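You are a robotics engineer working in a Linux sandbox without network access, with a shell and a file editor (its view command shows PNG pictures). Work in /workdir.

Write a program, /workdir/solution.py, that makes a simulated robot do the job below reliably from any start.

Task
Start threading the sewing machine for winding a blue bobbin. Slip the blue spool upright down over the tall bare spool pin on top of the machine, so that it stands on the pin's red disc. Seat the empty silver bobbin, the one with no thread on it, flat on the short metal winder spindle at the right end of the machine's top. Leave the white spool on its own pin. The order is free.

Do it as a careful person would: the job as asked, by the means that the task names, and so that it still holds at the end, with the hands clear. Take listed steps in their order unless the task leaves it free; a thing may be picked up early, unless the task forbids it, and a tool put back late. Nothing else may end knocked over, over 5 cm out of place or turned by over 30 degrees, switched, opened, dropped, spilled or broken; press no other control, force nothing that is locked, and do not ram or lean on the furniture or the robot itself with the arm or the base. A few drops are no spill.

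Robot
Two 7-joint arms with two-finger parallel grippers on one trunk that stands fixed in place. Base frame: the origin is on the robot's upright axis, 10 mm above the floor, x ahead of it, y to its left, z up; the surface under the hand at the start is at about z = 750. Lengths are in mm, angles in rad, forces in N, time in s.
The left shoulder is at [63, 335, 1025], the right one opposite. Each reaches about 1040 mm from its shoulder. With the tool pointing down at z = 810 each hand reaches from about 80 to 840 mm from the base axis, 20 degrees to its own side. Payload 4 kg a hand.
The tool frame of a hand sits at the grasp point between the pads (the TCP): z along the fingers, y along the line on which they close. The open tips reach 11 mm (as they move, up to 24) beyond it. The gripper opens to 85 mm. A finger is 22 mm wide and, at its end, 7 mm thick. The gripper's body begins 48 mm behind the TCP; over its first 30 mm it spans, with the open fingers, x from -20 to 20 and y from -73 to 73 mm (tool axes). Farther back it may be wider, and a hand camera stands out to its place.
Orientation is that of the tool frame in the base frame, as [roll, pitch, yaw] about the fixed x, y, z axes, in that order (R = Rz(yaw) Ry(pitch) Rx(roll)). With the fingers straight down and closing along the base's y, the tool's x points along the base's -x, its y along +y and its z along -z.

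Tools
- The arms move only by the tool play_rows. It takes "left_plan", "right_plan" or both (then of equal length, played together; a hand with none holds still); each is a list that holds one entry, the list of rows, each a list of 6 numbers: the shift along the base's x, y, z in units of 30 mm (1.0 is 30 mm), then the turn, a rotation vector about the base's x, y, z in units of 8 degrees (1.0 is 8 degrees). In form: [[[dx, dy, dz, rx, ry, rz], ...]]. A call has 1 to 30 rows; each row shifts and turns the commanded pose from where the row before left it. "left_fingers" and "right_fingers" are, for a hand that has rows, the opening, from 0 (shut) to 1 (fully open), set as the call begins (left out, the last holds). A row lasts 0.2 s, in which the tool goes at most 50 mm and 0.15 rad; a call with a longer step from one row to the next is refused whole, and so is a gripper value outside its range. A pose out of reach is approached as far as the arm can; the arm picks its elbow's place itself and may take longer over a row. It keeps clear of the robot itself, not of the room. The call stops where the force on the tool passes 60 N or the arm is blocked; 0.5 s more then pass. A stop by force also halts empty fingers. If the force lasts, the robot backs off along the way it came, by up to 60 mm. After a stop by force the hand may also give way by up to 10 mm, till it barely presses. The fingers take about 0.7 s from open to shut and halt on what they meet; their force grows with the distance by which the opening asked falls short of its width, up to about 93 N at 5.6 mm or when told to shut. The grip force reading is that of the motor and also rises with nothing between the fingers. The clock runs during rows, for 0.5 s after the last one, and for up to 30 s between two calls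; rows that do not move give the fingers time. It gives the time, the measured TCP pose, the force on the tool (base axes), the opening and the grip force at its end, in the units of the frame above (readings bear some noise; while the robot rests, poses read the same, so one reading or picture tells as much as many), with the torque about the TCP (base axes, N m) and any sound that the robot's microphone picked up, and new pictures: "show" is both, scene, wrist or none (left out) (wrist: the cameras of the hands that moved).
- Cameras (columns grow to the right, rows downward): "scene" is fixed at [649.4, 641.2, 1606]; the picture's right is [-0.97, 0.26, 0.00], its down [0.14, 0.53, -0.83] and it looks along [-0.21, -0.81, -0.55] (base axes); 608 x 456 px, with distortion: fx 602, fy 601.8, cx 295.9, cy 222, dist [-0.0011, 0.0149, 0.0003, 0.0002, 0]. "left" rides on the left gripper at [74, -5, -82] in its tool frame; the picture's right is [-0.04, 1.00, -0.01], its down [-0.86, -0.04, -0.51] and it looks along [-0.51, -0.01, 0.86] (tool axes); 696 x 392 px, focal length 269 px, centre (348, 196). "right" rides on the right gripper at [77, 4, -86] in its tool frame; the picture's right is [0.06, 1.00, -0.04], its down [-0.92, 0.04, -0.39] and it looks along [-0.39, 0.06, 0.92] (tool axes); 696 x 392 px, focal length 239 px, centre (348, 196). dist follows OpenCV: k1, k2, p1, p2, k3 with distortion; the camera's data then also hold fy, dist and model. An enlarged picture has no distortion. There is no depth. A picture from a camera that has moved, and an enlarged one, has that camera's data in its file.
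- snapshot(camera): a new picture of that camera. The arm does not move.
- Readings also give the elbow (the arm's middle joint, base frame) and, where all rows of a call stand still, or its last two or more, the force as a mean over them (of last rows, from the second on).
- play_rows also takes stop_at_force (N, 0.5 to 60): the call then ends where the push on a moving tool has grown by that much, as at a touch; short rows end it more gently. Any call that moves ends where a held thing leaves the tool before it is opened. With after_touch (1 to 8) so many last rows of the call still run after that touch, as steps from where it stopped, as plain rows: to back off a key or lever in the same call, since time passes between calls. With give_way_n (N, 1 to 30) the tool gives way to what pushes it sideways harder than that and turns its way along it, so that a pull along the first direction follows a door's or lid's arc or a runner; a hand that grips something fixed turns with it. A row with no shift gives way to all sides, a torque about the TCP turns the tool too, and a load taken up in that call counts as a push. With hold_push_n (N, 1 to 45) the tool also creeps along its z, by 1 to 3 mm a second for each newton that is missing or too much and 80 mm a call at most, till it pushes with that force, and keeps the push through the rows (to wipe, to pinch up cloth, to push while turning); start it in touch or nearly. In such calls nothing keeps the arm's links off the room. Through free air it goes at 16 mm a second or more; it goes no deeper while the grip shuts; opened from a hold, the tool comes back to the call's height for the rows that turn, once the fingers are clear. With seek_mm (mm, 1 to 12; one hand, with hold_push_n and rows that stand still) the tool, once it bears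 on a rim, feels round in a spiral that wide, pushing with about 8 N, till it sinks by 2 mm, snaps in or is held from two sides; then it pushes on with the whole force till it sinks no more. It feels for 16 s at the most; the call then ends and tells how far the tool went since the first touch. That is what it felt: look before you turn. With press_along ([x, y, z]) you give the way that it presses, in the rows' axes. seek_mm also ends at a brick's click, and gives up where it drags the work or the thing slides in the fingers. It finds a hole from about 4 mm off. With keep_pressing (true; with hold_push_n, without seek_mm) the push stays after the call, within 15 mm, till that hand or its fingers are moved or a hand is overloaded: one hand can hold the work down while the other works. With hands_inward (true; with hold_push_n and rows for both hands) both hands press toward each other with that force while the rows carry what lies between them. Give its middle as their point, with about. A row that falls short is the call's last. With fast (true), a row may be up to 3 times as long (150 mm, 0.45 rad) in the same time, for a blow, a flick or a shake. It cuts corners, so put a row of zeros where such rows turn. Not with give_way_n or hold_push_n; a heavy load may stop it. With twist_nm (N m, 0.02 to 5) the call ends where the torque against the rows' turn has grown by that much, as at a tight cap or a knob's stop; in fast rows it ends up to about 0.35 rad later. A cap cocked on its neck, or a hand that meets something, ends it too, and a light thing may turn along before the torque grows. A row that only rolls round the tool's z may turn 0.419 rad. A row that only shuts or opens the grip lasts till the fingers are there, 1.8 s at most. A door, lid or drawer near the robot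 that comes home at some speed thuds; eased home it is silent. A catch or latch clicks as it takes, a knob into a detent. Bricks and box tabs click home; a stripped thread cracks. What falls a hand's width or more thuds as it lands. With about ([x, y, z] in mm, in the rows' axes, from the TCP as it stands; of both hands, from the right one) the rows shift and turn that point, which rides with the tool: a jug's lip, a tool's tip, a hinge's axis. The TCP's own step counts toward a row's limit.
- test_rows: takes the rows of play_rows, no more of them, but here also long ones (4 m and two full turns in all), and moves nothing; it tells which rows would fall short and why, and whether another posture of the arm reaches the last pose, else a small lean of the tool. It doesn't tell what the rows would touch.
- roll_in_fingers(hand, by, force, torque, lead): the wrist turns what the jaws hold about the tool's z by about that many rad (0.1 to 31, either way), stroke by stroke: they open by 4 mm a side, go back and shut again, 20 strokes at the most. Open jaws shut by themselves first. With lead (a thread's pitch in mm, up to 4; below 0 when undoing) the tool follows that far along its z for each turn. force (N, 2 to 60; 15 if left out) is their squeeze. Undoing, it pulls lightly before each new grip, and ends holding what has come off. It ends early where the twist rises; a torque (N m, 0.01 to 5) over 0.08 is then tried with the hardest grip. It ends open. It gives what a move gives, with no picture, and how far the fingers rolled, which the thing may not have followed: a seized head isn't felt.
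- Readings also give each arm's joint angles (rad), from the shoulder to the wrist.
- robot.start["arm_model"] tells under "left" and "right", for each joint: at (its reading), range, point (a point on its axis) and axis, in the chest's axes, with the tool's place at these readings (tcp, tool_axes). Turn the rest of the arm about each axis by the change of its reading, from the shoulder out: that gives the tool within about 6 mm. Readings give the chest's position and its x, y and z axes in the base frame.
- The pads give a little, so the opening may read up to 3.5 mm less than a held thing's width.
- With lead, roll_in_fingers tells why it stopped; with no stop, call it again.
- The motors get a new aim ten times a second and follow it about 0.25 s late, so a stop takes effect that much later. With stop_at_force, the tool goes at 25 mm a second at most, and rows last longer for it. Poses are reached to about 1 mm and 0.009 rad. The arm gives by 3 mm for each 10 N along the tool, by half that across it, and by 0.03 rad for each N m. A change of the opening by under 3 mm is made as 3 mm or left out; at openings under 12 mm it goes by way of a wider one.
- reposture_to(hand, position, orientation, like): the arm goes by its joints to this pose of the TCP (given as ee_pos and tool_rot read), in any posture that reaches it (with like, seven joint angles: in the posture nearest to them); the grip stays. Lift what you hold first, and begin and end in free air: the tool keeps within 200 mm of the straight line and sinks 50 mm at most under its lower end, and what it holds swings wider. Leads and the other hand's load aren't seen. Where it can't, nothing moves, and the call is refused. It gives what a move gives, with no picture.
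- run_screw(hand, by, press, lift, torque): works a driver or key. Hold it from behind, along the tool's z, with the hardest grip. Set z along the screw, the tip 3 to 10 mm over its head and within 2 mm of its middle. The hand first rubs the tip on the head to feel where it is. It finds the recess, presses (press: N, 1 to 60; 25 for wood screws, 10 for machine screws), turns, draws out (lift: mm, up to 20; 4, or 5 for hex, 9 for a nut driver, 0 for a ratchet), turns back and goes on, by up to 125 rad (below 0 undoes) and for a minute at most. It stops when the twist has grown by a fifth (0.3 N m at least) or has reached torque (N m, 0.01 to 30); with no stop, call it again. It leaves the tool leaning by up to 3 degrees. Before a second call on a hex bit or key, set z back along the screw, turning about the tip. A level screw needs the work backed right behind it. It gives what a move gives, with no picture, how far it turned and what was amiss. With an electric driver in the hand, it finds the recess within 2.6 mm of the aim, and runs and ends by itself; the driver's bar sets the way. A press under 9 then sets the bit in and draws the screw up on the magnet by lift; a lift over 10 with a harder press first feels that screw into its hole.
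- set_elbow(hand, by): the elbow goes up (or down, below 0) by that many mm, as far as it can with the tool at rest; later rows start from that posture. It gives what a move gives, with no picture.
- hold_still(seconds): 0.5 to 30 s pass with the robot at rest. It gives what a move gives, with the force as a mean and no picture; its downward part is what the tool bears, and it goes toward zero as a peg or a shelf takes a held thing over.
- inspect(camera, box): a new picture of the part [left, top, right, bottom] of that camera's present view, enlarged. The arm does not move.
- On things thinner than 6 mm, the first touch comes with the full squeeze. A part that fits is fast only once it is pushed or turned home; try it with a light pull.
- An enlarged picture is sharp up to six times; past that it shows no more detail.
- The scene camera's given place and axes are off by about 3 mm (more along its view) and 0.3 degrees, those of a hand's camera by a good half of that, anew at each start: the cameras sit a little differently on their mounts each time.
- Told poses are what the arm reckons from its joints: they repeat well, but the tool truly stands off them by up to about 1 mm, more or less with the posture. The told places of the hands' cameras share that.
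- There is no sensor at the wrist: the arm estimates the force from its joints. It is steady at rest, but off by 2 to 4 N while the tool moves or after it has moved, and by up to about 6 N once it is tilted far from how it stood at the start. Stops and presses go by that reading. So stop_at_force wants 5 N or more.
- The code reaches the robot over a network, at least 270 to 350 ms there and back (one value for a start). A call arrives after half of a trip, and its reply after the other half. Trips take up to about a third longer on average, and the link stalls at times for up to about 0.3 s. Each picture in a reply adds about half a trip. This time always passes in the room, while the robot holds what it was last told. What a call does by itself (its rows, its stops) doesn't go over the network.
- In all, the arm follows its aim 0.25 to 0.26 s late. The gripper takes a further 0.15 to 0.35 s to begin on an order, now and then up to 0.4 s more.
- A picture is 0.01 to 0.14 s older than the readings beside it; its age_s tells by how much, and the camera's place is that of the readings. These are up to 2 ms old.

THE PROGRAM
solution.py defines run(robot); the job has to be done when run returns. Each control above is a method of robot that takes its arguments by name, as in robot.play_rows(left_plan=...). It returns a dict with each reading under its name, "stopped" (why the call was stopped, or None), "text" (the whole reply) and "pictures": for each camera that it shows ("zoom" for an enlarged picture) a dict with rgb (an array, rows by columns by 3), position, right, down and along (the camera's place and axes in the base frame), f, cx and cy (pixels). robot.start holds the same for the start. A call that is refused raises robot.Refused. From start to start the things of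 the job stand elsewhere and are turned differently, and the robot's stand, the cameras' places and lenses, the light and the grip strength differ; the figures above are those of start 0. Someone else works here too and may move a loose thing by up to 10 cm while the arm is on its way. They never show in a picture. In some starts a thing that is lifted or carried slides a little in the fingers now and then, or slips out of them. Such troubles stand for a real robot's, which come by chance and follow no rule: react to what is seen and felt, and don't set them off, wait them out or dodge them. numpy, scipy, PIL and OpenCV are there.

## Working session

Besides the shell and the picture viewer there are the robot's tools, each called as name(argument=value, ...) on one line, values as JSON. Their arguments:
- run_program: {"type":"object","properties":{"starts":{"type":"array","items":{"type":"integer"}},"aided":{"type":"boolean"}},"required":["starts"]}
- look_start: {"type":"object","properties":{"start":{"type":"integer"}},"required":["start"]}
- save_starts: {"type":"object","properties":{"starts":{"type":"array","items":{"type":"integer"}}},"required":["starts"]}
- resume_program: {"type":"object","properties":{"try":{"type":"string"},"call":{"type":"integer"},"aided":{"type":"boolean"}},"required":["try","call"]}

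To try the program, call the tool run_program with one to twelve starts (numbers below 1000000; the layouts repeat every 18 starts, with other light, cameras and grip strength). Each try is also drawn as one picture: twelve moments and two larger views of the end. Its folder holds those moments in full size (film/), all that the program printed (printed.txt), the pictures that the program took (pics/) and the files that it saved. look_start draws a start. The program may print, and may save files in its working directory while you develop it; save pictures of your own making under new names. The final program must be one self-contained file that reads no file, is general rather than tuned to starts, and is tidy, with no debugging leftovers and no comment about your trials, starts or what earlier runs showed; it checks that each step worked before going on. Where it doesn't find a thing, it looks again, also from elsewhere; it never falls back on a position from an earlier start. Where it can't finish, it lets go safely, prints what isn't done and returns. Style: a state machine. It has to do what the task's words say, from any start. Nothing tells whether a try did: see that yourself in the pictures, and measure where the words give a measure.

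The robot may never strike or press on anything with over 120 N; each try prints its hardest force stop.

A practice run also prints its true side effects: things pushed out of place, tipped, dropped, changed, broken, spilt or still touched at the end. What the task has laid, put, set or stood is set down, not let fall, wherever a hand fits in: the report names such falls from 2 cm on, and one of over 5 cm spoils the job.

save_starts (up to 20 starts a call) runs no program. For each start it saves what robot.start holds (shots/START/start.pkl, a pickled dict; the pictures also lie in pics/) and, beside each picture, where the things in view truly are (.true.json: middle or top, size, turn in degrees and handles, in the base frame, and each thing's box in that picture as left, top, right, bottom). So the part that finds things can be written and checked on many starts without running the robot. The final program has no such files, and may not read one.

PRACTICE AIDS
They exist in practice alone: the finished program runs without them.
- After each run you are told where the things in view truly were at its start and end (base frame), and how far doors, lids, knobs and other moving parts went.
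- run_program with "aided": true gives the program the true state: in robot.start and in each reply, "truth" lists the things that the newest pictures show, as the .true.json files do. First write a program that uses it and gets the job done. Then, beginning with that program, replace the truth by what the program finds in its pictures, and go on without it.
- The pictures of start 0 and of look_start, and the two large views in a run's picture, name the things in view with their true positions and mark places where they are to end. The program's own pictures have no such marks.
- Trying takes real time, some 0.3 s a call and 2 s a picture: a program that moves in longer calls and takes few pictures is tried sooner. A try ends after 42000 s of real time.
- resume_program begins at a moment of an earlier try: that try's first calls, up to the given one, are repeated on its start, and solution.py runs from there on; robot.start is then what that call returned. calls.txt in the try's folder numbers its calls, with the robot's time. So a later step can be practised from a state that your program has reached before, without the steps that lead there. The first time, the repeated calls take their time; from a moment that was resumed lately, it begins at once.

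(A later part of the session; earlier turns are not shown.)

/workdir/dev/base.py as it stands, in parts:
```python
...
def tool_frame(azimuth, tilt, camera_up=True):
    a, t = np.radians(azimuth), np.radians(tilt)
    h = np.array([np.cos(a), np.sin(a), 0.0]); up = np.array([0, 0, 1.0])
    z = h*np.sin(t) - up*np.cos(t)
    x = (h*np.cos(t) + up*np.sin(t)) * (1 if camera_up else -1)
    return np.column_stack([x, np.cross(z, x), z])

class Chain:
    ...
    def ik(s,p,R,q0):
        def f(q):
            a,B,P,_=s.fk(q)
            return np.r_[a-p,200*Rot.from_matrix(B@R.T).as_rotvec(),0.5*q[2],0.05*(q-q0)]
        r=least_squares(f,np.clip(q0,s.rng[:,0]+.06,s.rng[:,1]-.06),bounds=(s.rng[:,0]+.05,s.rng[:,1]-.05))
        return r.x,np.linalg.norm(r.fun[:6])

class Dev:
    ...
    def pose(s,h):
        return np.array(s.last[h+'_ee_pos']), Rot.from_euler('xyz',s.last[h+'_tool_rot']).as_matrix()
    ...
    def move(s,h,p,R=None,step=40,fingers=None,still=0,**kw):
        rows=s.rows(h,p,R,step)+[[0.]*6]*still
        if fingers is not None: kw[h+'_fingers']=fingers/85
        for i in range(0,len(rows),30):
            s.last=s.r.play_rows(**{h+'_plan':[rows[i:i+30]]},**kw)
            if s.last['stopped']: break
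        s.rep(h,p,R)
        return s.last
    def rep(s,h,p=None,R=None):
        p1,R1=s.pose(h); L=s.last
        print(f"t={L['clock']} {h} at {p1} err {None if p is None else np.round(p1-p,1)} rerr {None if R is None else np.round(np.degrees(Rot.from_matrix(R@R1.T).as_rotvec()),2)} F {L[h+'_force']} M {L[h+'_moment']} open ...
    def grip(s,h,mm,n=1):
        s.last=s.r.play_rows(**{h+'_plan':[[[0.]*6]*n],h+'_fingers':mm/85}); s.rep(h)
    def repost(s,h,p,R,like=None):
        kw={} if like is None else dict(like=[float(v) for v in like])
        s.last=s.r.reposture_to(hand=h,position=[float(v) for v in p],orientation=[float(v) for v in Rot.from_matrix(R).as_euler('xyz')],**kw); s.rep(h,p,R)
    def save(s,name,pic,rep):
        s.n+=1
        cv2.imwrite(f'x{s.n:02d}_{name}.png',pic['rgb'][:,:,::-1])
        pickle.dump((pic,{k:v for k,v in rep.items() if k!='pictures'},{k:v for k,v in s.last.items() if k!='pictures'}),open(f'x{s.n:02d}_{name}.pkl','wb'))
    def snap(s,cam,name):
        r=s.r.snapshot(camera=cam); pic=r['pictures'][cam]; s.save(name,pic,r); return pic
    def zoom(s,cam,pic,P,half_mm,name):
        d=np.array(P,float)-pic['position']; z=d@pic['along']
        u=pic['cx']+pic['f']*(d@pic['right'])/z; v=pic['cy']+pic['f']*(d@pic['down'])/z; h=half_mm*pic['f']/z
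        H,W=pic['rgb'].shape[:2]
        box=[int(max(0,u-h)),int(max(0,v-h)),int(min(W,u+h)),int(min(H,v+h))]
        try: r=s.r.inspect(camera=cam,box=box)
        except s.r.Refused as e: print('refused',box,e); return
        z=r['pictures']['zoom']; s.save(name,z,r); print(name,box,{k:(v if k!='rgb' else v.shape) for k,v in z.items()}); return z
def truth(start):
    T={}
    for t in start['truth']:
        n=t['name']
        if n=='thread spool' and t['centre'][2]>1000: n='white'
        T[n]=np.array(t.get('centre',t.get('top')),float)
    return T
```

```bash
cd /workdir; ls runs/002_start0 runs/002_start0/pics | head -90 | tr '\n' ' '; head -c 4500 runs/002_start0/printed.txt | tail -c 3600; cat > mont.py <<'E'
import sys
from PIL import Image, ImageDraw
out,cols,w=sys.argv[1],int(sys.argv[2]),int(sys.argv[3]); fs=sys.argv[4:]
ims=[Image.open(f).convert('RGB') for f in fs]
ims=[i.resize((w,int(i.height*w/i.width))) for i in ims]
h=max(i.height for i in ims)
M=Image.new('RGB',(w*cols,h*((len(ims)+cols-1)//cols)))
for k,i in enumerate(ims):
    ImageDraw.Draw(i).text((3,3),'/'.join(fs[k].split('/')[-3:]),fill=(255,255,0)); M.paste(i,(k%cols*w,k//cols*h))
M.save(out)
E
```

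```text
runs/002_start0: calls.txt film film.png pics printed.txt solution.py x01_hand.pkl x01_hand.png x02_high.pkl x02_high.png x03_high.pkl x03_high.png x04_pin.pkl x04_pin.png x05_pinz.pkl x05_pinz.png x06_pin.pkl x06_pin.png x07_pinz.pkl x07_pinz.png x08_wiz.pkl x08_wiz.png x09_pin.pkl x09_pin.png x10_hand.pkl x10_hand.png x11_wi.pkl x11_wi.png x12_wiz.pkl x12_wiz.png x13_sp.pkl x13_sp.png x14_spz.pkl x14_spz.png x15_bo.pkl x15_bo.png x16_boz.pkl x16_boz.png x17_bo.pkl x17_bo.png x18_boz.pkl x18_boz.png x19_bo.pkl x19_bo.png x20_boz.pkl x20_boz.png x21_spz.pkl x21_spz.png  runs/002_start0/pics: 000_left.json 000_left.png 000_right.json 000_right.png 000_scene.json 000_scene.png 001_zoom.json 001_zoom.png 004_right.json 004_right.png 006_scene.json 006_scene.png 010_right.json 010_right.png 011_zoom.json 011_zoom.png 012_left.json 012_left.png 013_zoom.json 013_zoom.png 014_zoom.json 014_zoom.png 015_scene.json 015_scene.png 016_zoom.json 016_zoom.png 019_right.json 019_right.png 020_zoom.json 020_zoom.png 024_right.json 024_right.png 026_zoom.json 026_zoom.png 029_right.json 029_right.png 030_zoom.json 030_zoom.png 033_right.json t': 'right hand would fall short: row 1, 2 (row 1: joint 6 at its end (1 is at the shoulder); short by 33.0 mm and 0.0 rad; no clear posture reaches the last pose from here)', 'right hand would fall short': 'row 1, 2 (row 1: joint 6 at its end (1 is at the shoulder); short by 33.0 mm and 0.0 rad; no clear posture reaches the last pose from here)', 'truth': [{'name': 'thread spool', 'centre': [433.0, -71.0, 774.0], 'size': [26.0, 26.0, 48.0], 'yaw': -89.0, 'tilt': 0, 'foot_top_z': [750.0, 798.0]}, {'name': 'right spool pin', 'top': [686.0, 15.0, 1042.0], 'size': [32.0, 32.0], 'yaw': -89.0}, {'name': 'empty bobbin', 'centre': [333.0, -164.0,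 756.0], 'size': [20.0, 20.0, 12.0], 'yaw': -82.0, 'tilt': 0, 'foot_top_z': [750.0, 762.0]}, {'name': 'bobbin winder', 'top': [653.0, -51.0, 1044.0], 'size': [24.0, 24.0], 'yaw': -89.0}, {'name': 'thread tension dial', 'centre': [619.0, 149.0, 1013.0], 'handles': [[618.0, 149.0, 1013.0]], 'moves': 'turns', 'axis': [1.0, 0.01, 0.0], 'pivot': [624.0, 149.0, 1013.0], 'now': -0.0, 'shut_open': [-90.0, 90.0]}, {'name': 'take-up lever', 'centre': [642.0, 203.0, 1036.0], 'moves': 'slides', 'axis': [0.0, 0.0, -1.0], 'now': 0.0, 'shut_open': [-1.0, 51.0]}, {'name': 'speed slider', 'centre': [621.0, 86.0, 985.0], 'handles': [[620.0, 86.0, 985.0]], 'moves': 'slides', 'axis': [0.01, -1.0, 0.0], 'now': 20.0, 'shut_open': [0.0, 40.0]}, {'name': 'spool thread', 'centre': [661.0, 154.0, 1028.0], 'corners': [[699.0, 63.0, 1053.0], [617.0, 188.0, 975.0], [612.0, 185.0, 958.0], [699.0, 63.0, 1053.0]], 'top_z': 1053.0}, {'name': 'thread spool', 'centre': [686.0, 61.0, 1066.0], 'size': [26.0, 26.0, 48.0], 'yaw': -89.0, 'tilt': 0, 'foot_top_z': [1042.0, 1090.0]}, {'name': 'bobbin winder spindle', 'centre': [653.0, -51.0, 1046.0], 'moves': 'turns', 'axis': [0.0, 0.0, 1.0], 'pivot': [653.0, -51.0, 1041.0], 'now': 0.0, 'shut_open': [0.0, 360.0]}, {'name': 'bobbin winder switch', 'centre': [653.0, -23.0, 1049.0], 'handles': [[653.0, -23.0, 1050.0]], 'moves': 'slides', 'axis': [0.01, -1.0, 0.0], 'now': 0.0, 'shut_open': [0.0, 10.0]}, {'name': 'handwheel', 'centre': [667.0, -102.0, 985.0], 'handles': [[667.0, -103.0, 985.0]], 'moves': 'turns', 'axis': [0.01, -1.0, 0.0], 'pivot': [667.0, -101.0, 985.0], 'now': 0.0, 'shut_open': [0.0, 360.0]}, {'name': 'stitch pattern dial', 'centre': [596.0, -33.0, 935.0], 'handles': [[594.0, -33.0, 935.0]], 'moves': 'turns', 'axis': [1.0, 0.01, 0.0], 'pivot': [603.0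, -33.0, 935.0], 'now': -60.0, 'shut_open': [-60.0, 60.0]}], 'pictures': {}}
[ 0.08  0.14 -0.    1.51 -0.7   1.46  1.56] 1.456623377649339e-05
t=4.8 right at [ 430.  -100.3 1180. ] err [ 0.  -0.3  0. ] rerr [ 0.18 -0.07 -0.13] F [-1.5, 0.6, -0.1] M [0.0, -0.4, -0.02] open 85.0 ff 0.1 q [0.103, 0.14, 0.026, 1.508, -0.702, 1.466, 1.562] stop None
clock: 4.8
left_ee_pos: [351.6, 133.6, 1256.5]
left_tool_rot: [3.142, 0.0, 3.142]
left_force: [-1.0, -2.2, 0.9]
left_moment: [0.31, -0.15, -0.13]
left_opening: 85.0
left_finger_force: 0.0
left_joint angles: [0.489, 0.155, -0.131, 1.007, 0.021, 1.981, 2.531]
left_elbow: [119.1, 305.0, 1440.9]
right_ee_pos: [430.0, -100.3, 1180.0]
right_tool_rot: [-3.14, -0.695, 1.572]
right_force: [-1.5, 0.6, -0.1]
right_moment: [0.0, -0.4, -0.02]
right_opening: 85.0
right_finger_force: 0.1
right_joint angles: [0.103, 0.14, 0.026, 1.508, -0.702, 1.466, 1.562]
right_elbow: [119.0, -329.1, 1440.9]
chest position: [0.0, 0.0, 1024.9]
chest axes: [[1.0, 0.0, 0.0], [0.0, 1.0, 0.0], [0.0, 0.0, 1.0]]
dict_keys(['stopped', 'text', 'clock', 'left_ee_pos', 'left_tool_rot', 'left_force', 'left_moment', 'left_opening', 'lef
```

```bash
cd /workdir; r=runs/002_start0; python3 mont.py /tmp/a.png 3 640 $r/x01*png $r/x02*png $r/x04*png $r/x05*png $r/x06*png $r/x07*png $r/x08*png $r/x09*png $r/x10*png;  python3 mont.py /tmp/b.png 3 640 $r/x1[1-68]*png $r/x2*png; grep '^t=' $r/printed.txt | head -6
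```

```text
t=4.8 right at [ 430.  -100.3 1180. ] err [ 0.  -0.3  0. ] rerr [ 0.18 -0.07 -0.13] F [-1.5, 0.6, -0.1] M [0.0, -0.4, -0.02] open 85.0 ff 0.1 q [0.103, 0.14, 0.026, 1.508, -0.702, 1.466, 1.562] stop None
t=9.5 right at [ 686.1   14.  1173.3] err [ 0.1 -1.   1.3] rerr [-0.15  0.32  0.24] F [0.1, 2.5, -0.8] M [-0.24, -0.2, -0.11] open 85.0 ff 0.2 q [0.415, 0.496, 0.127, 1.089, -0.559, 0.918, 0.742] stop None
t=12.1 left at [ 555.7   84.8 1117.2] err [-0.3 -0.2  0.2] rerr [-0.02  0.09  0.06] F [-3.0, -2.3, -0.5] M [0.11, -0.34, 0.48] open 85.0 ff 0.0 q [0.367, 0.073, -0.115, 1.922, 0.148, 0.276, 2.978] stop None
t=17.5 right at [ 652.2  -51.8 1174. ] err [-0.8 -0.8  0. ] rerr [-0.06  0.24  0.18] F [-2.1, 1.4, -0.5] M [-0.08, -0.43, 0.01] open 85.0 ff 0.0 q [0.295, 0.363, 0.087, 1.292, -0.614, 0.904, 0.888] stop None
t=19.5 right at [ 653.3  -49.6 1103.5] err [ 0.3  1.4 -0.5] rerr [ 0.06 -0.4  -0.06] F [0.2, 2.2, 0.3] M [-0.39, -0.07, 0.11] open 85.0 ff 0.2 q [0.26, 0.407, 0.03, 1.449, -0.691, 0.742, 1.025] stop None
t=22.7 right at [ 430.2 -100.  1130.7] err [0.2 0.  0.7] rerr [ 0.12  0.24 -0.2 ] F [-2.4, 1.4, -0.7] M [0.0, -0.4, -0.01] open 85.0 ff 0.0 q [-0.044, 0.162, -0.122, 1.665, -0.737, 1.326, 1.689] stop None
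```

View /tmp/a.png

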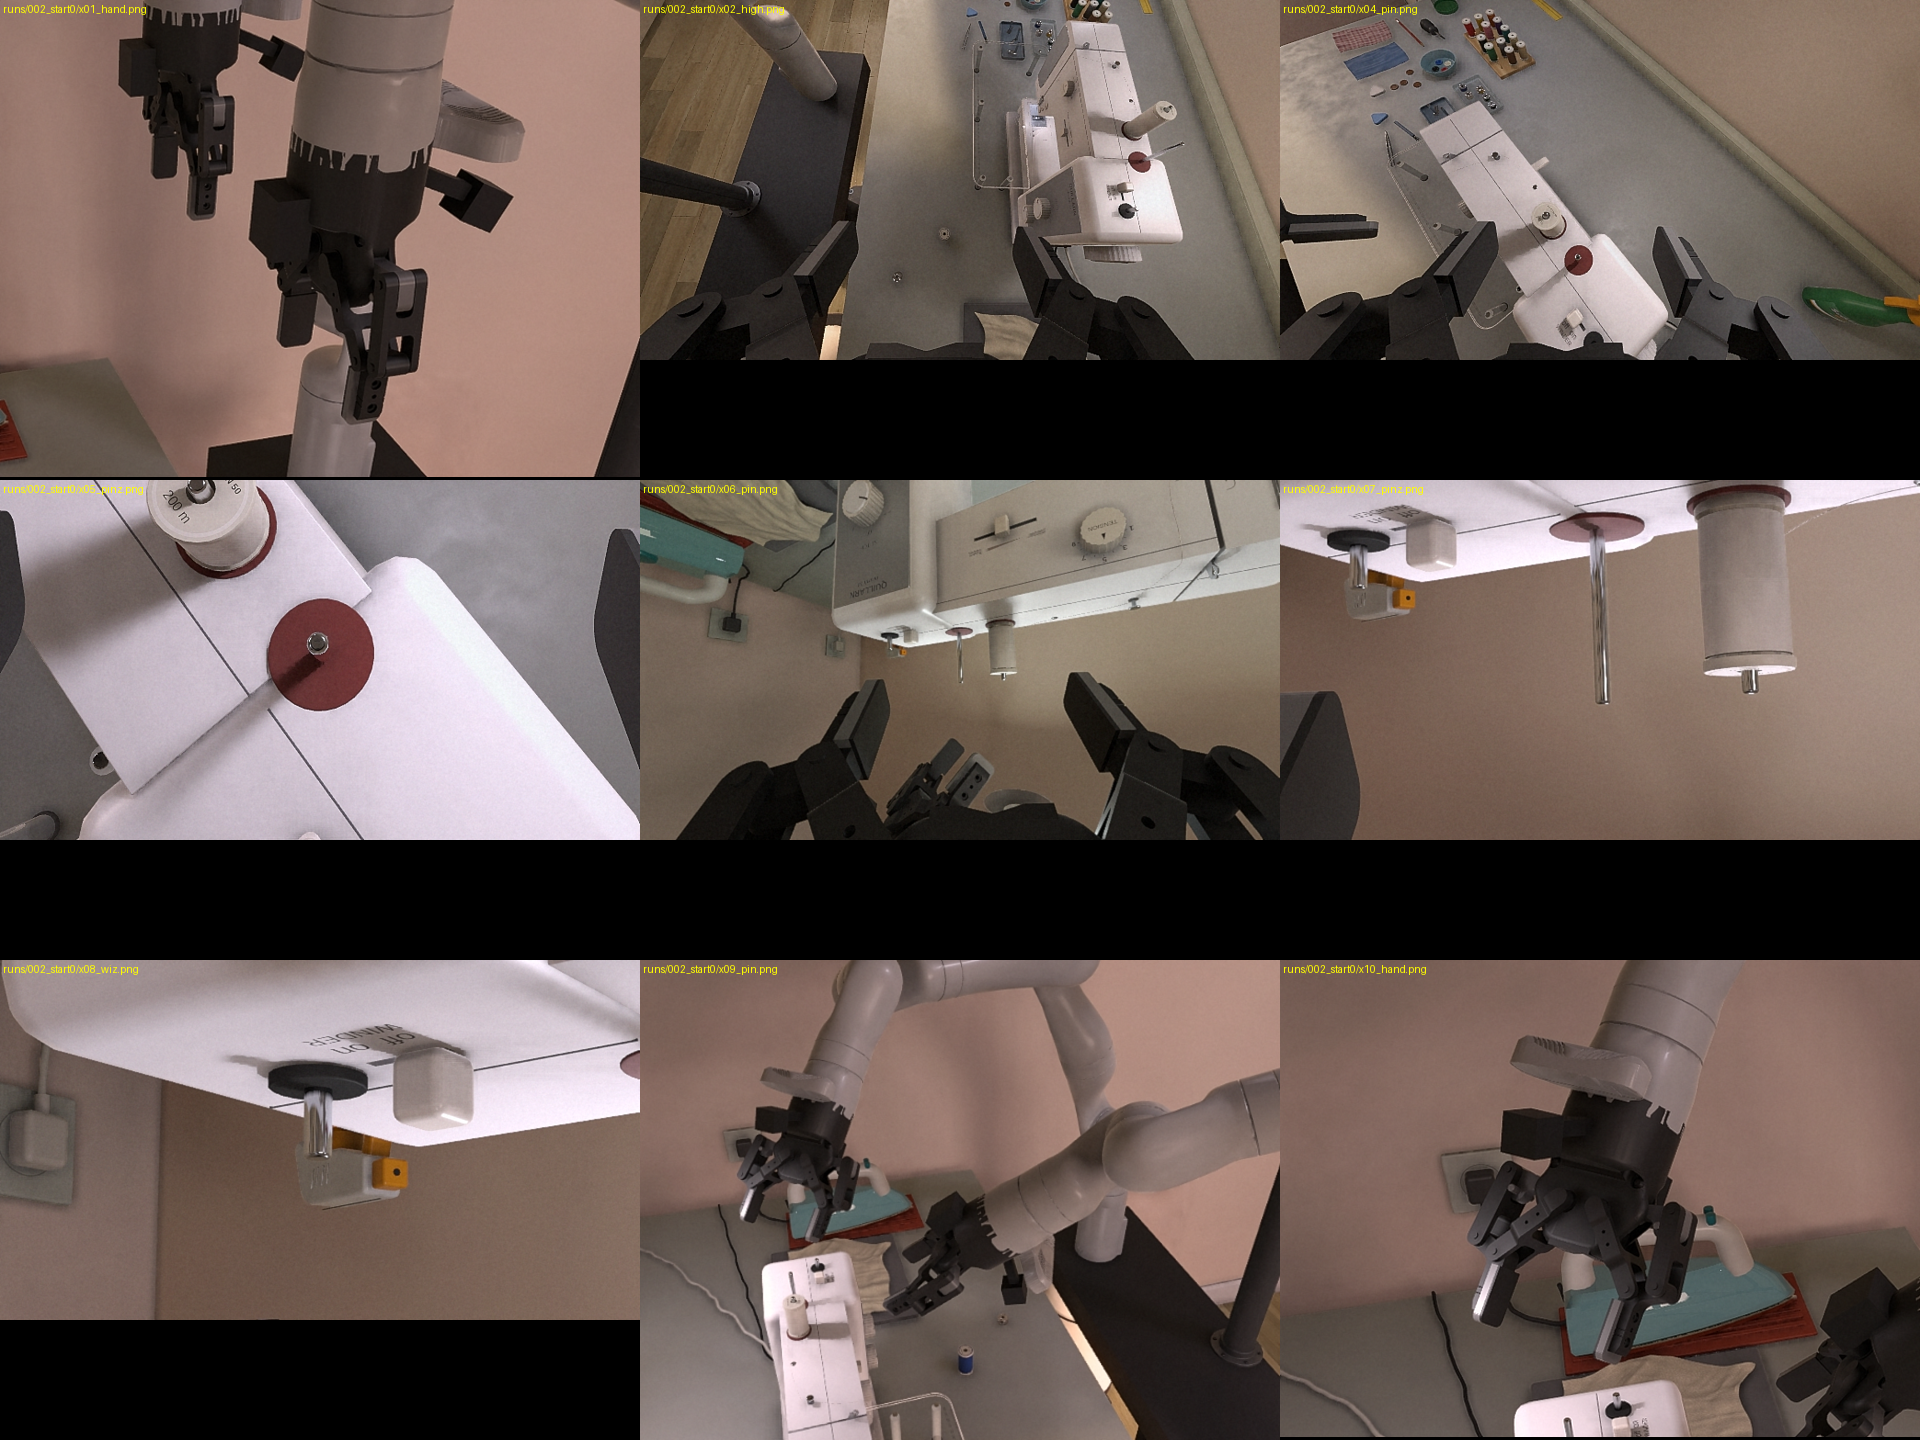

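View /tmp/b.png

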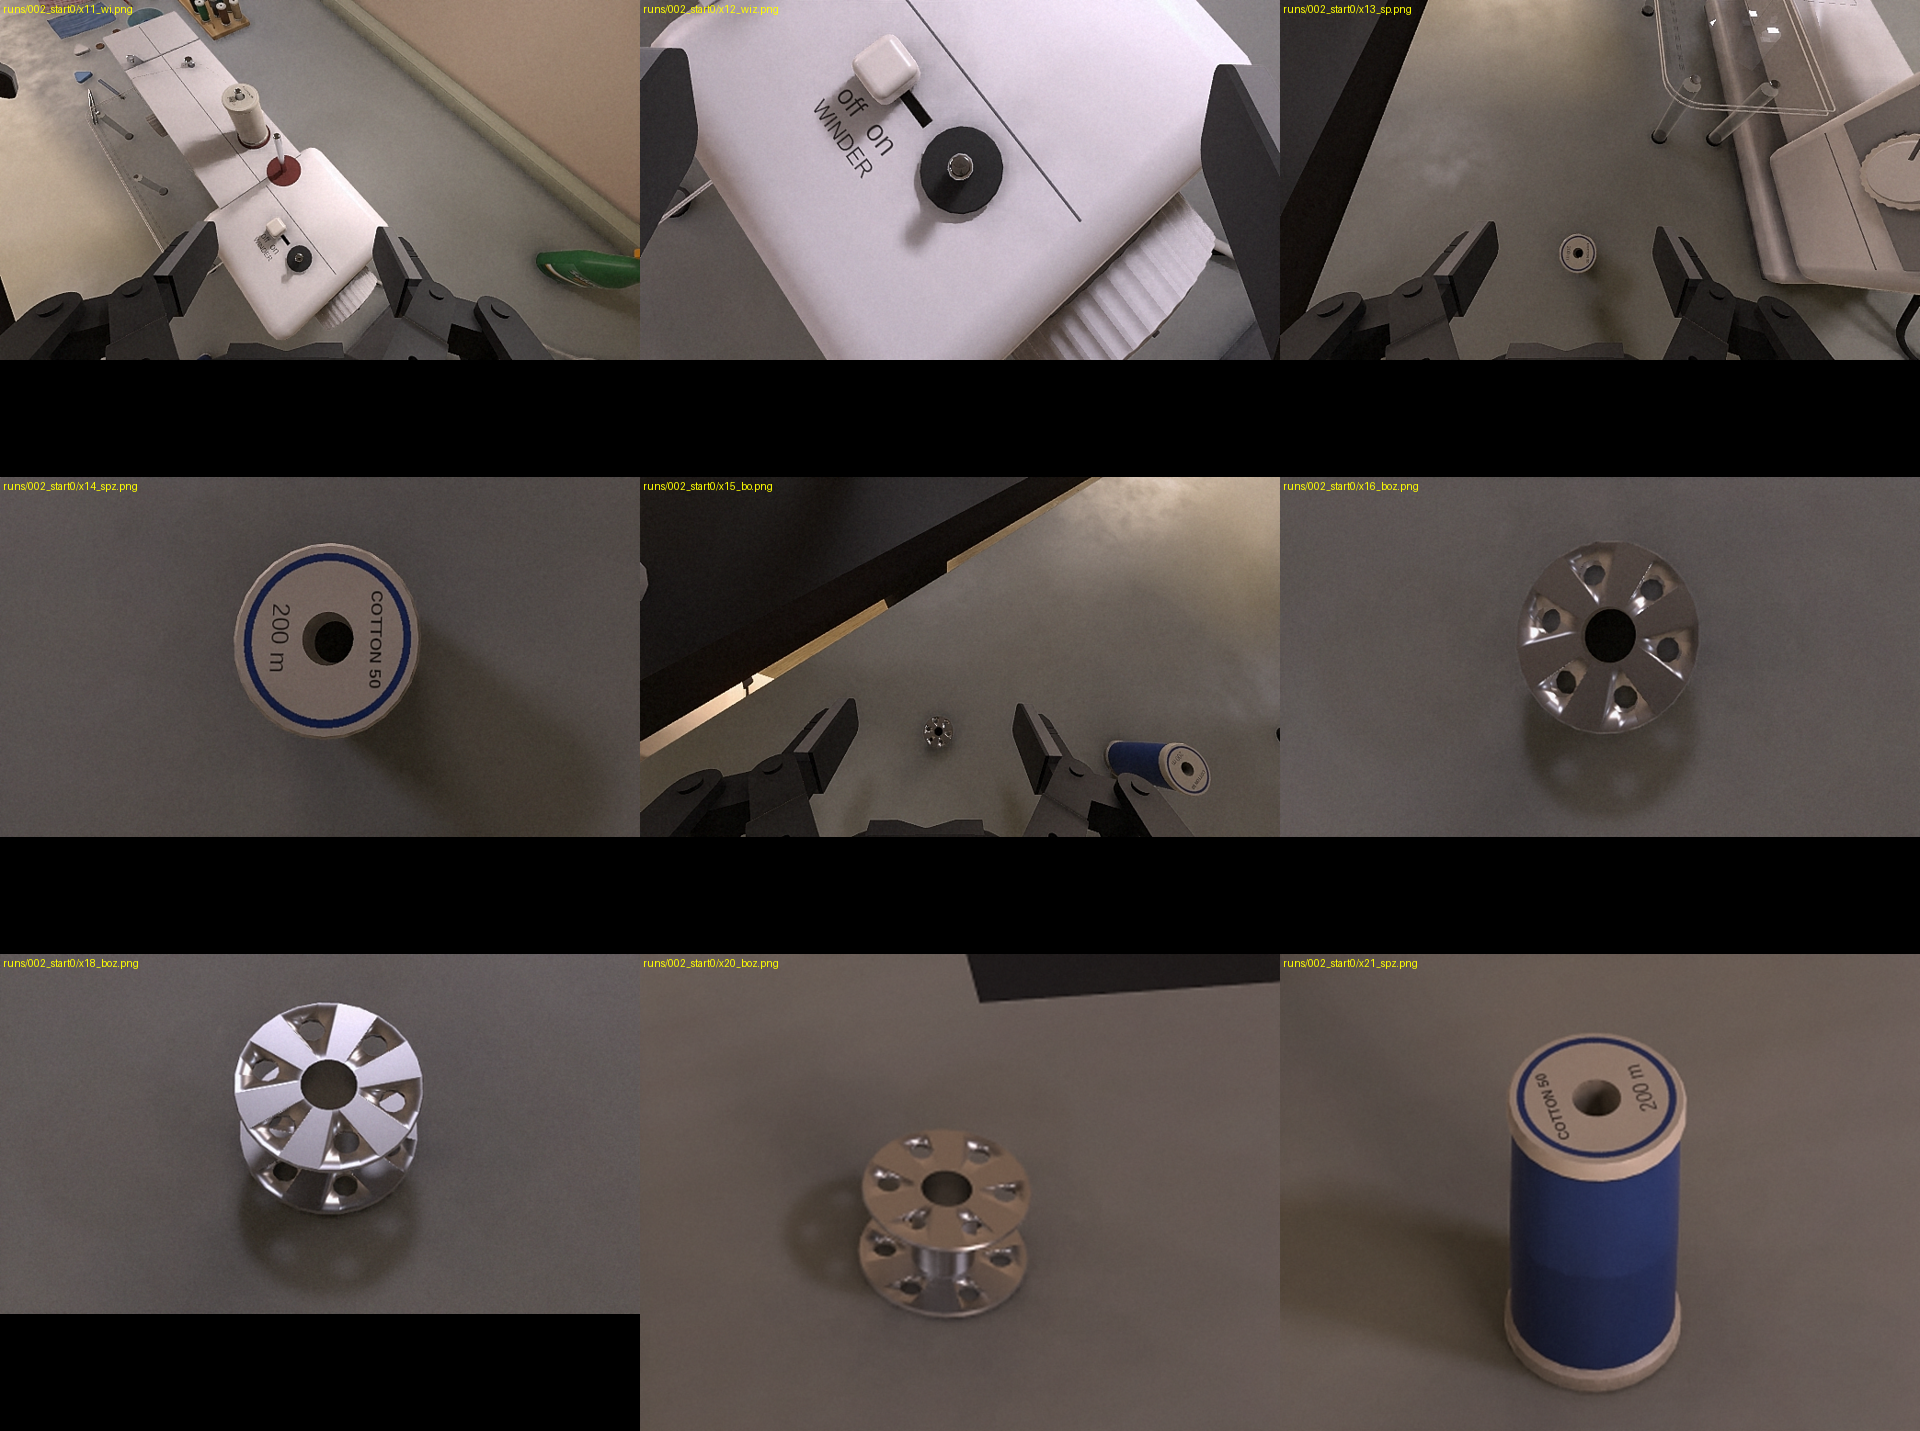

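```bash
cd /workdir; cat > dev/vis.py <<'E'
import numpy as np, cv2, pickle, glob
def load(p):
    return pickle.load(open(glob.glob(p)[0],'rb'))
def proj(pic,P):
    d=np.asarray(P,float)-pic['position']; z=d@pic['along']
    return np.stack([pic['cx']+pic['f']*(d@pic['right'])/z, pic['cy']+pic['f']*(d@pic['down'])/z],-1)
def rect(pic,C,a,b,half,res,grid=True):
    g=np.arange(-half,half,res)
    P=np.array(C,float)+g[None,:,None]*np.array(a)+g[:,None,None]*np.array(b)
    uv=(proj(pic,P)-0.5).astype(np.float32)
    im=cv2.remap(pic['rgb'],uv[...,0],uv[...,1],cv2.INTER_CUBIC)
    if grid:
        for k in range(-int(half),int(half)+1):
            i=int(round((k+half)/res)); L=14 if k%5==0 else 5
            cv2.line(im,(i,0),(i,L),(0,255,0)); cv2.line(im,(0,i),(L,i),(0,255,0))
            if k%5==0:
                cv2.putText(im,str(k),(i-6,26),0,.35,(0,255,0)); cv2.putText(im,str(k),(16,i+4),0,.35,(0,255,0))
                for m in range(-int(half)//5*5,int(half)+1,5): cv2.circle(im,(i,int(round((m+half)/res))),1,(0,255,0))
    return im
E
cat > /tmp/m.py <<'E'
import sys; sys.path.insert(0,'/workdir/dev')
from vis import *
r='/workdir/runs/002_start0/'
X,Y,Z=np.eye(3)
print({k:v for k,v in load(r+'x16*pkl')[0].items() if k!='rgb'})
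ims=[rect(load(r+'x16*pkl')[0],[333,-164,761.7],X,Y,15,.06),rect(load(r+'x12*pkl')[0],[653,-51,1058],X,Y,15,.06),rect(load(r+'x14*pkl')[0],[433,-71,798],X,Y,15,.06)]
for f,c,h in [('x07',[686,15,1072],35),('x08',[653,-51,1049],15),('x20',[333,-164,756],15)]:
    p=load(r+f+'*pkl')[0]; d=np.array(c)-p['position']; d[2]=0; d/=np.linalg.norm(d)
    ims.append(rect(p,c,np.cross(d,Z),-Z,h,h/250)[:500,:500])
cv2.imwrite('/tmp/a.png',np.vstack([np.hstack(ims[:3]),np.hstack(ims[3:])])[...,::-1])
E
python3 /tmp/m.py
```

```text
{'position': array([ 334.3, -160.3,  922.2]), 'right': array([0.6286, 0.7744, 0.0714]), 'down': array([ 0.7481, -0.5771, -0.3275]), 'along': array([-0.2125,  0.2593, -0.9421]), 'f': 1464.6, 'cx': 501.1, 'cy': -324.6, 'age_s': 0.121}
```

View /tmp/a.png

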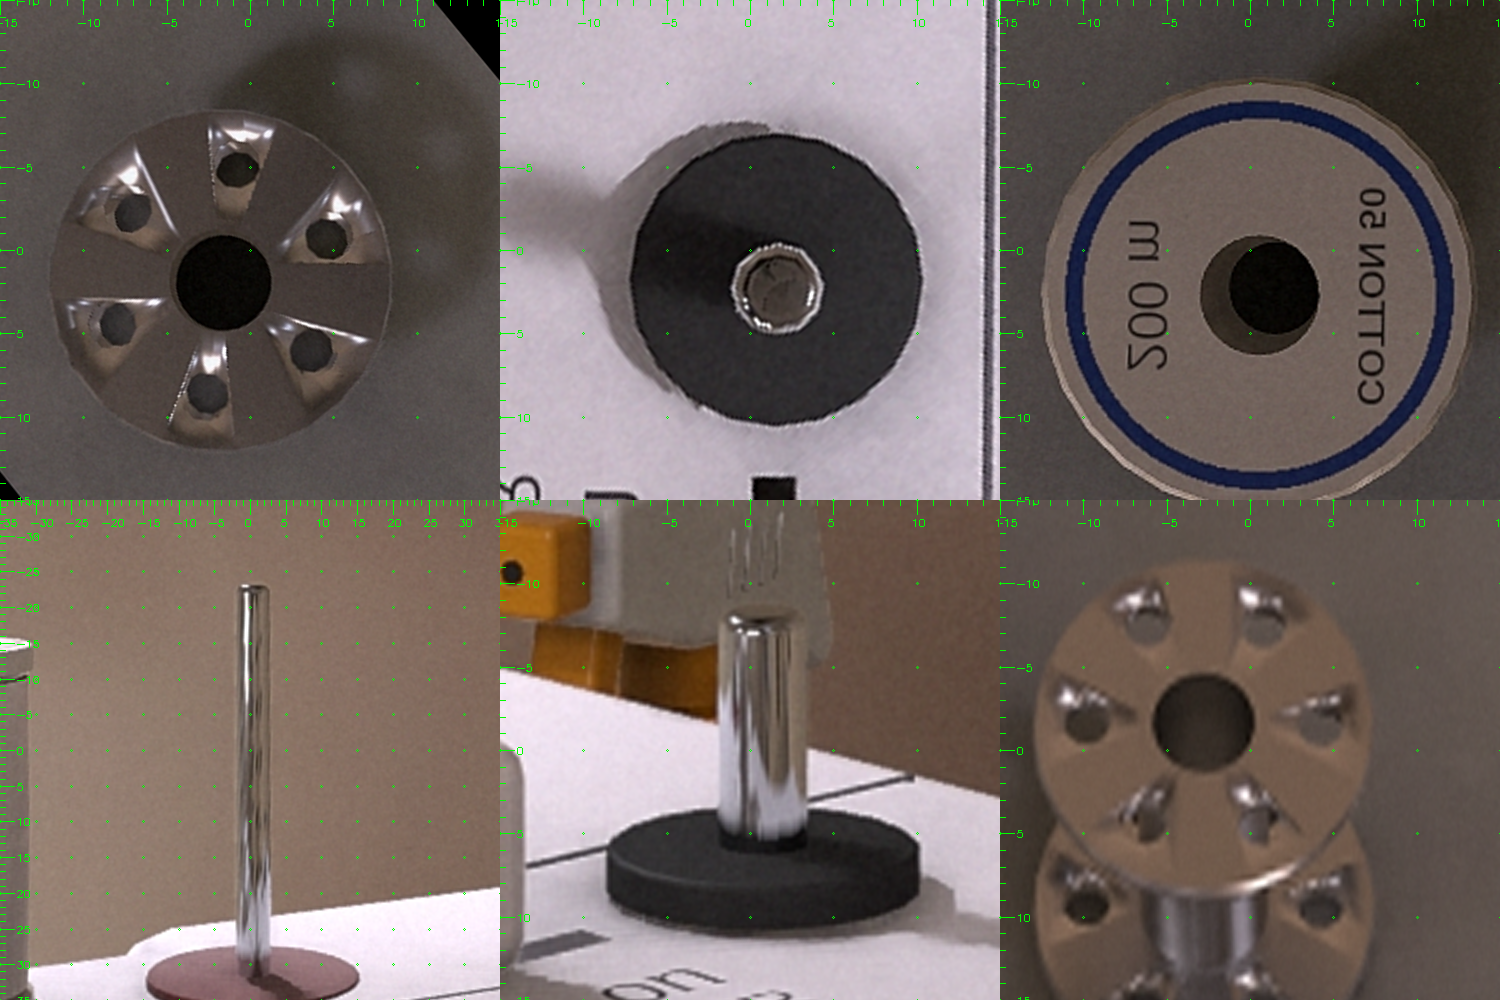

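```bash
cd /workdir; cat > dev/e2.py <<'E'

def run(robot):
    np.set_printoptions(precision=2,suppress=True)
    D=Dev(robot); T=truth(robot.start)
    S=robot.start
    cr=Chain(S['arm_model']['right'],np.array(S['chest position']))
    sp,bo,pin,wi=T['thread spool'],T['empty bobbin'],T['right spool pin'],T['bobbin winder']
    R=tool_frame(90,40); p=np.array([430,-100,1180.])
    q,e=cr.ik(p,R,np.array([.2,.3,0,1.5,-.5,1,1.]))
    D.repost('right',p,R,q)
    def rel(d,n=1,still=0,**kw):
        p0,R0=D.pose('right')
        D.last=robot.play_rows(right_plan=[[[d[0]/30/n,d[1]/30/n,d[2]/30/n,0,0,0]]*n+[[0.]*6]*still],**kw); print('rel',d,end=' '); D.rep('right',p0+d,R0)
    az=130; tl=38; R=tool_frame(az,tl); h=np.array([np.cos(np.radians(az)),np.sin(np.radians(az)),0])
    D.move('right',[380,-220,810],R,fingers=20)
    rel([0,0,0]); rel([0,0,0],still=5)
    for d in [[.3,0,0],[.3,0,0],[.3,0,0],[.3,0,0],[-.3,0,0],[-.3,0,0],[-.3,0,0],[-.3,0,0],[0,.5,0],[0,.5,0],[0,-.5,0],[0,-.5,0],[0,0,-20]]: rel(d)
    rel([0,0,-25],n=25,stop_at_force=6); print(D.last['text'])
    rel([0,0,0],still=3)
    rel([0,0,1]);rel([0,0,1])
    zt=D.pose('right')[0][2]
    pic=D.snap('scene','t'); D.zoom('scene',pic,[380,-220,765],30,'tip')
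    D.move('right',bo-h*6+[0,0,60],R,fingers=36)
    D.move('right',np.r_[(bo-h*6)[:2],776.5],R,step=8)
    pic=D.snap('right','bo'); D.zoom('right',pic,bo+[0,0,6],20,'boz')
    D.grip('right',16)
    D.zoom('right',pic,bo+[0,0,6],20,'boz')
    sc=D.snap('scene','t'); D.zoom('scene',sc,bo+[0,0,6],30,'tip')
    p0,R0=D.pose('right'); inh=R0.T@(bo-p0)
    D.move('right',[380,-150,900],R)
    R=tool_frame(50,tl)
    D.move('right',[480,-120,1120],R)
    D.move('right',wi+[0,0,60]-R@inh,R)
    D.move('right',wi+[20,-10,26]-R@inh,R)
    pic=D.snap('right','held'); D.zoom('right',pic,wi+[20,-10,26],20,'heldz')
    D.move('right',wi+[0,0,23]-R@inh,R)
    pic=D.snap('right','held'); D.zoom('right',pic,wi+[0,0,26],20,'heldz')
    D.move('left',wi+[-130,90,35],tool_frame(-35,50,False))
    pl=D.snap('left','l'); D.zoom('left',pl,wi+[0,0,20],30,'lz')
    D.last=robot.play_rows(right_plan=[[[0.]*6]*5],hold_push_n=8,seek_mm=3,press_along=[0,0,-1]); print(D.last['text']); D.rep('right')
    D.zoom('left',pl,wi+[0,0,20],30,'lz');D.zoom('right',pic,wi+[0,0,26],20,'heldz')
    D.grip('right',28)
    rel([0,0,30],n=3)
    D.zoom('left',pl,wi+[0,0,20],30,'lz')
    pic=D.snap('right','held'); D.zoom('right',pic,wi+[0,0,6],20,'heldz')
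E
sed -i 's/; print(name,box,{k:(v if k!=.rgb. else v.shape) for k,v in z.items()})//' dev/base.py
cat dev/base.py dev/e2.py > solution.py
```

```text
(no output)
```

run_program(starts=[0], aided=true)

```text
start 0: the program ran to its end; ended at 70 s after 51 calls; force stops 0; side effects: none; picture: runs/003_start0/film.png
truly, at the start (base frame, mm): thread spool middle [433.0, -71.0, 774.0], turned -89.0 degrees; right spool pin top [686.0, 15.0, 1042.0], turned -89.0 degrees; empty bobbin middle [333.0, -164.0, 756.0], turned -82.0 degrees; bobbin winder top [653.0, -51.0, 1044.0], turned -89.0 degrees; thread tension dial middle [619.0, 149.0, 1013.0], turned to -0.0 degrees (shut -90.0, open 90.0); take-up lever middle [642.0, 203.0, 1036.0], slid to 0.0 (shut -1.0, open 51.0); speed slider middle [621.0, 86.0, 985.0], slid to 20.0 (shut 0.0, open 40.0); spool thread middle [661.0, 154.0, 1028.0]; thread spool middle [686.0, 61.0, 1066.0], turned -89.0 degrees; bobbin winder spindle middle [653.0, -51.0, 1046.0], turned to 0.0 degrees (shut 0.0, open 360.0); bobbin winder switch middle [653.0, -23.0, 1049.0], slid to 0.0 (shut 0.0, open 10.0); handwheel middle [667.0, -102.0, 985.0], turned to 0.0 degrees (shut 0.0, open 360.0); stitch pattern dial middle [596.0, -33.0, 935.0], turned to -60.0 degrees (shut -60.0, open 60.0)
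truly, at the end (base frame, mm): thread spool middle [433.0, -71.0, 774.0], turned -89.0 degrees; right spool pin top [686.0, 15.0, 1042.0], turned -89.0 degrees; empty bobbin middle [653.0, -51.0, 1050.0], turned -153.0 degrees; bobbin winder top [653.0, -51.0, 1044.0], turned -89.0 degrees; bobbin winder spindle middle [653.0, -51.0, 1046.0], turned to -39.1 degrees (shut 0.0, open 360.0); bobbin winder switch middle [653.0, -23.0, 1049.0], slid to 0.0 (shut 0.0, open 10.0); handwheel middle [667.0, -102.0, 985.0], turned to -0.0 degrees (shut 0.0, open 360.0); thread spool middle [686.0, 61.0, 1066.0], turned -89.0 degrees; speed slider middle [621.0, 86.0, 985.0], slid to 20.0 (shut 0.0, open 40.0); thread tension dial middle [619.0, 149.0, 1013.0], turned to -0.0 degrees (shut -90.0, open 90.0); stitch pattern dial middle [596.0, -33.0, 935.0], turned to -60.0 degrees (shut -60.0, open 60.0); spool thread middle [661.0, 154.0, 1028.0]; take-up lever middle [642.0, 203.0, 1036.0], slid to 0.0 (shut -1.0, open 51.0); sewing machine middle [666.0, 90.0, 923.0], turned -89.0 degrees; stitch length dial middle [596.0, -33.0, 871.0], turned to -50.0 degrees (shut -100.0, open 100.0); acrylic extension table middle [594.0, 238.0, 793.0], turned -89.0 degrees
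truly, parts that move: thread tension dial turns from -90 (shut) to 90 (open) degrees: -0 at the start, -0 to -0 on the way, -0 at the end; take-up lever slides from -1 (shut) to 51 (open) mm: 0 at the start, 0 to 0 on the way, 0 at the end; speed slider slides from 0 (shut) to 40 (open) mm: 20 at the start, 20 to 20 on the way, 20 at the end; bobbin winder spindle turns from 0 (shut) to 360 (open) degrees: 0 at the start, -39.1 to 0 on the way, -39.1 at the end; bobbin winder switch slides from 0 (shut) to 10 (open) mm: 0 at the start, 0 to 0 on the way, 0 at the end; handwheel turns from 0 (shut) to 360 (open) degrees: 0 at the start, 0 to 0 on the way, -0 at the end; stitch pattern dial turns from -60 (shut) to 60 (open) degrees: -60 at the start, -60 to -60 on the way, -60 at the end; stitch length dial turns from -100 (shut) to 100 (open) degrees: -50 at the start, -50 to -50 on the way, -50 at the end
[ 0.5  0.1 -0.2] rerr [-0.    0.33 -0.28] F [-0.6, 1.0, -0.4] M [-0.05, -0.21, 0.02] open 18.7 ff 39.0 q [0.29, 0.421, 0.044, 1.281, -0.487, 0.929, 0.817] stop None
t=49.5 right at [ 669.1  -67.  1089.8] err [ 0.1 -0.5 -0.8] rerr [-0.15 -0.2   0.18] F [0.7, 0.6, -1.6] M [0.02, -0.27, 0.33] open 18.7 ff 39.1 q [0.248, 0.476, 0.024, 1.304, -0.52, 0.873, 0.878] stop None
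t=51.8 right at [ 648.7  -56.5 1087.8] err [-0.3 -0.   0.2] rerr [ 0.45 -0.29  0.27] F [0.8, 1.4, -0.2] M [-0.18, 0.0, 0.2] open 18.7 ff 38.9 q [0.286, 0.438, 0.028, 1.367, -0.499, 0.836, 0.848] stop None
t=56.2 left at [ 522.2   38.8 1080.2] err [-0.8 -0.2  1.2] rerr [-0.06  0.14  0.23] F [-3.5, -0.2, -0.7] M [0.02, -0.39, 0.36] open 85.0 ff 0.0 q [-0.051, 0.141, -0.634, 2.009, 0.18, 0.147, 3.053] stop None
clock: 64.1
left_ee_pos: [522.3, 39.3, 1079.9]
left_tool_rot: [3.14, 0.874, 2.526]
left_force: [-1.6, -1.1, -1.1]
left_mean force: [-2.1, -0.86, -0.97]
left_moment: [-0.08, -0.26, 0.24]
left_opening: 85.0
left_finger_force: 0.0
left_joint angles: [-0.049, 0.141, -0.632, 2.009, 0.18, 0.147, 3.053]
left_elbow: [115.2, 339.0, 1441.9]
right_ee_pos: [650.1, -54.8, 1069.0]
right_tool_rot: [-3.133, -0.676, 0.869]
right_force: [0.8, 1.1, 1.1]
right_mean force: [-0.76, 0.71, 6.35]
right_moment: [-0.18, 0.08, 0.41]
right_opening: 18.7
right_finger_force: 39.1
right_joint angles: [0.253, 0.452, -0.012, 1.419, -0.541, 0.771, 0.908]
right_elbow: [238.9, -289.1, 1403.2]
right joints allow a turn about the tool's z of: [4.189, -3.316]
the right tool went since the first touch: [1.6, 1.2, -13.5]
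chest position: [0.0, 0.0, 1024.9]
chest axes: [[1.0, 0.0, 0.0], [0.0, 1.0, 0.0], [0.0, 0.0, 1.0]]
stopped in row 5 (right hand): it sank and bears again, or is held from two sides; the commanded pose is now the measured one
t=64.1 right at [ 650.1  -54.8 1069. ] err None rerr None F [0.8, 1.1, 1.1] M [-0.18, 0.08, 0.41] open 18.7 ff 39.1 q [0.253, 0.452, -0.012, 1.419, -0.541, 0.771, 0.908] stop stopped in row 5 (right hand): it sank and bears again, or is held from two sides; the commanded pose is now the measured one
t=66.6 right at [ 650.2  -55.4 1069.6] err None rerr None F [1.3, -1.5, 0.3] M [-0.05, 0.0, 0.26] open 28.1 ff 0.1 q [0.251, 0.45, -0.012, 1.419, -0.541, 0.771, 0.908] stop None
rel [0, 0, 30] t=68.0 right at [ 650.1  -54.6 1099.1] err [-0.1  0.8 -0.5] rerr [ 0.06 -0.11 -0.15] F [-0.3, 0.9, -1.8] M [-0.05, -0.38, 0.09] open 28.1 ff 0.3 q [0.264, 0.433, 0.005, 1.349, -0.51, 0.852, 0.853] stop None
```

```bash
cd /workdir; r=runs/003_start0; grep -E '^(t=|rel|stopped)' $r/printed.txt | sed 's/ M \[[^]]*\]//; s/ q \[[^]]*\]//; s/stop None//; s/right at//' | head -27; python3 mont.py /tmp/a.png 3 600 $r/x*_tip.png $r/x*z.png; ls $r/x*png | wc -l
```

```text
t=4.0  [ 429.9  -99.6 1180.3] err [-0.1  0.4  0.3] rerr [0.18 0.07 0.16] F [-0.6, 0.3, 0.2] open 85.0 ff 0.1 
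t=6.8  [ 380.4 -220.2  809. ] err [ 0.4 -0.2 -1. ] rerr [-0.06 -0.26 -0.25] F [-2.5, -0.2, -1.0] open 19.9 ff 0.1 
rel [0, 0, 0] t=7.9  [ 380.2 -220.1  810. ] err [-0.2  0.1  1. ] rerr [0.19 0.04 0.04] F [-2.4, 0.1, -0.7] open 19.9 ff 0.0 
rel [0, 0, 0] t=10.0  [ 380.2 -220.1  809.9] err [ 0.   0.  -0.1] rerr [0. 0. 0.] F [-2.4, 0.1, -0.7] open 19.9 ff 0.1 
rel [0.3, 0, 0] t=11.1  [ 380.2 -220.1  809.9] err [-0.3  0.   0. ] rerr [0. 0. 0.] F [-2.4, 0.1, -0.7] open 19.9 ff 0.1 
rel [0.3, 0, 0] t=12.2  [ 380.2 -220.1  809.9] err [-0.3  0.   0. ] rerr [0. 0. 0.] F [-2.4, 0.1, -0.7] open 19.9 ff 0.1 
rel [0.3, 0, 0] t=13.3  [ 380.7 -220.1  809.8] err [ 0.2  0.  -0.1] rerr [0.04 0.04 0.11] F [-2.6, 0.0, -0.7] open 19.9 ff 0.1 
rel [0.3, 0, 0] t=14.4  [ 380.7 -220.   810. ] err [-0.3  0.1  0.2] rerr [-0.   -0.   -0.11] F [-2.4, 0.1, -0.6] open 19.9 ff 0.1 
rel [-0.3, 0, 0] t=15.5  [ 380.7 -220.   809.9] err [ 0.3  0.  -0.1] rerr [0. 0. 0.] F [-2.4, 0.0, -0.6] open 19.9 ff 0.0 
rel [-0.3, 0, 0] t=16.5  [ 380.7 -220.   809.9] err [0.3 0.  0. ] rerr [0. 0. 0.] F [-2.4, 0.1, -0.6] open 19.9 ff 0.1 
rel [-0.3, 0, 0] t=17.6  [ 380.7 -220.   809.9] err [0.3 0.  0. ] rerr [0. 0. 0.] F [-2.4, 0.1, -0.6] open 19.9 ff 0.2 
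rel [-0.3, 0, 0] t=18.6  [ 379.8 -219.9  810. ] err [-0.6  0.1  0.1] rerr [0. 0. 0.] F [-2.3, -0.1, -0.8] open 19.9 ff 0.1 
rel [0, 0.5, 0] t=19.7  [ 379.9 -219.9  810. ] err [ 0.1 -0.5  0. ] rerr [0. 0. 0.] F [-2.3, -0.1, -0.8] open 19.9 ff 0.1 
rel [0, 0.5, 0] t=20.8  [ 380.2 -218.9  810. ] err [0.3 0.5 0. ] rerr [0. 0. 0.] F [-2.3, -0.2, -1.0] open 19.9 ff 0.0 
rel [0, -0.5, 0] t=21.8  [ 380.2 -219.   810. ] err [0.  0.4 0. ] rerr [0. 0. 0.] F [-2.3, -0.3, -1.0] open 19.9 ff 0.0 
rel [0, -0.5, 0] t=22.9  [ 379.6 -219.7  810. ] err [-0.6 -0.2  0. ] rerr [0. 0. 0.] F [-2.8, -0.3, -1.2] open 19.9 ff 0.0 
rel [0, 0, -20] t=24.1  [ 379.7 -219.5  789.6] err [ 0.1  0.2 -0.4] rerr [-0.18 -0.15  0.11] F [-2.3, -1.0, -1.9] open 19.9 ff 0.2 
rel [0, 0, -25] t=28.3  [ 380.  -219.8  776.4] err [ 0.3 -0.3 11.8] rerr [ 0.18  0.15 -0.11] F [-4.0, -0.5, -0.1] open 19.9 ff 0.0 stop stopped in row 17 (right hand): the force on the tool changed by as much as was asked; the commanded pose now lies on the row's line, as far along as the tool got
stopped in row 17 (right hand): the force on the tool changed by as much as was asked; the commanded pose now lies on the row's line, as far along as the tool got
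rel [0, 0, 0] t=30.0  [ 380.1 -219.7  776.4] err [0.1 0.1 0. ] rerr [0. 0. 0.] F [-4.0, -0.4, -0.3] open 19.9 ff 0.0 
rel [0, 0, 1] t=31.0  [ 380.3 -219.6  777.3] err [ 0.2  0.1 -0.1] rerr [0. 0. 0.] F [-3.8, -0.4, -0.6] open 19.9 ff 0.0 
rel [0, 0, 1] t=32.1  [ 380.1 -219.5  778.6] err [-0.2  0.1  0.3] rerr [0. 0. 0.] F [-3.6, -0.7, -0.9] open 19.9 ff 0.0 
t=34.6  [ 335.9 -168.6  815.9] err [-1.  -0.  -0.1] rerr [-0.18  0.24 -0.17] F [-3.8, 1.5, -0.5] open 35.9 ff 0.1 
t=36.5  [ 337.9 -169.   776.4] err [ 1.  -0.4 -0.1] rerr [-0.27 -0.02 -0.05] F [-3.3, 0.2, -0.4] open 35.9 ff 0.0 
t=39.6  [ 337.7 -168.9  776.6] err None rerr None F [-3.3, 0.1, -0.4] open 19.1 ff 39.5 
t=43.1  [ 379.9 -150.4  900. ] err [-0.1 -0.4  0. ] rerr [ 0.06 -0.05  0.17] F [-2.6, 0.7, -1.0] open 19.1 ff 39.9 
t=46.4  [ 480.1 -119.5 1119.4] err [ 0.1  0.5 -0.6] rerr [-0.26  0.12 -0.13] F [-0.7, 1.1, -0.1] open 18.7 ff 39.3 
18
```

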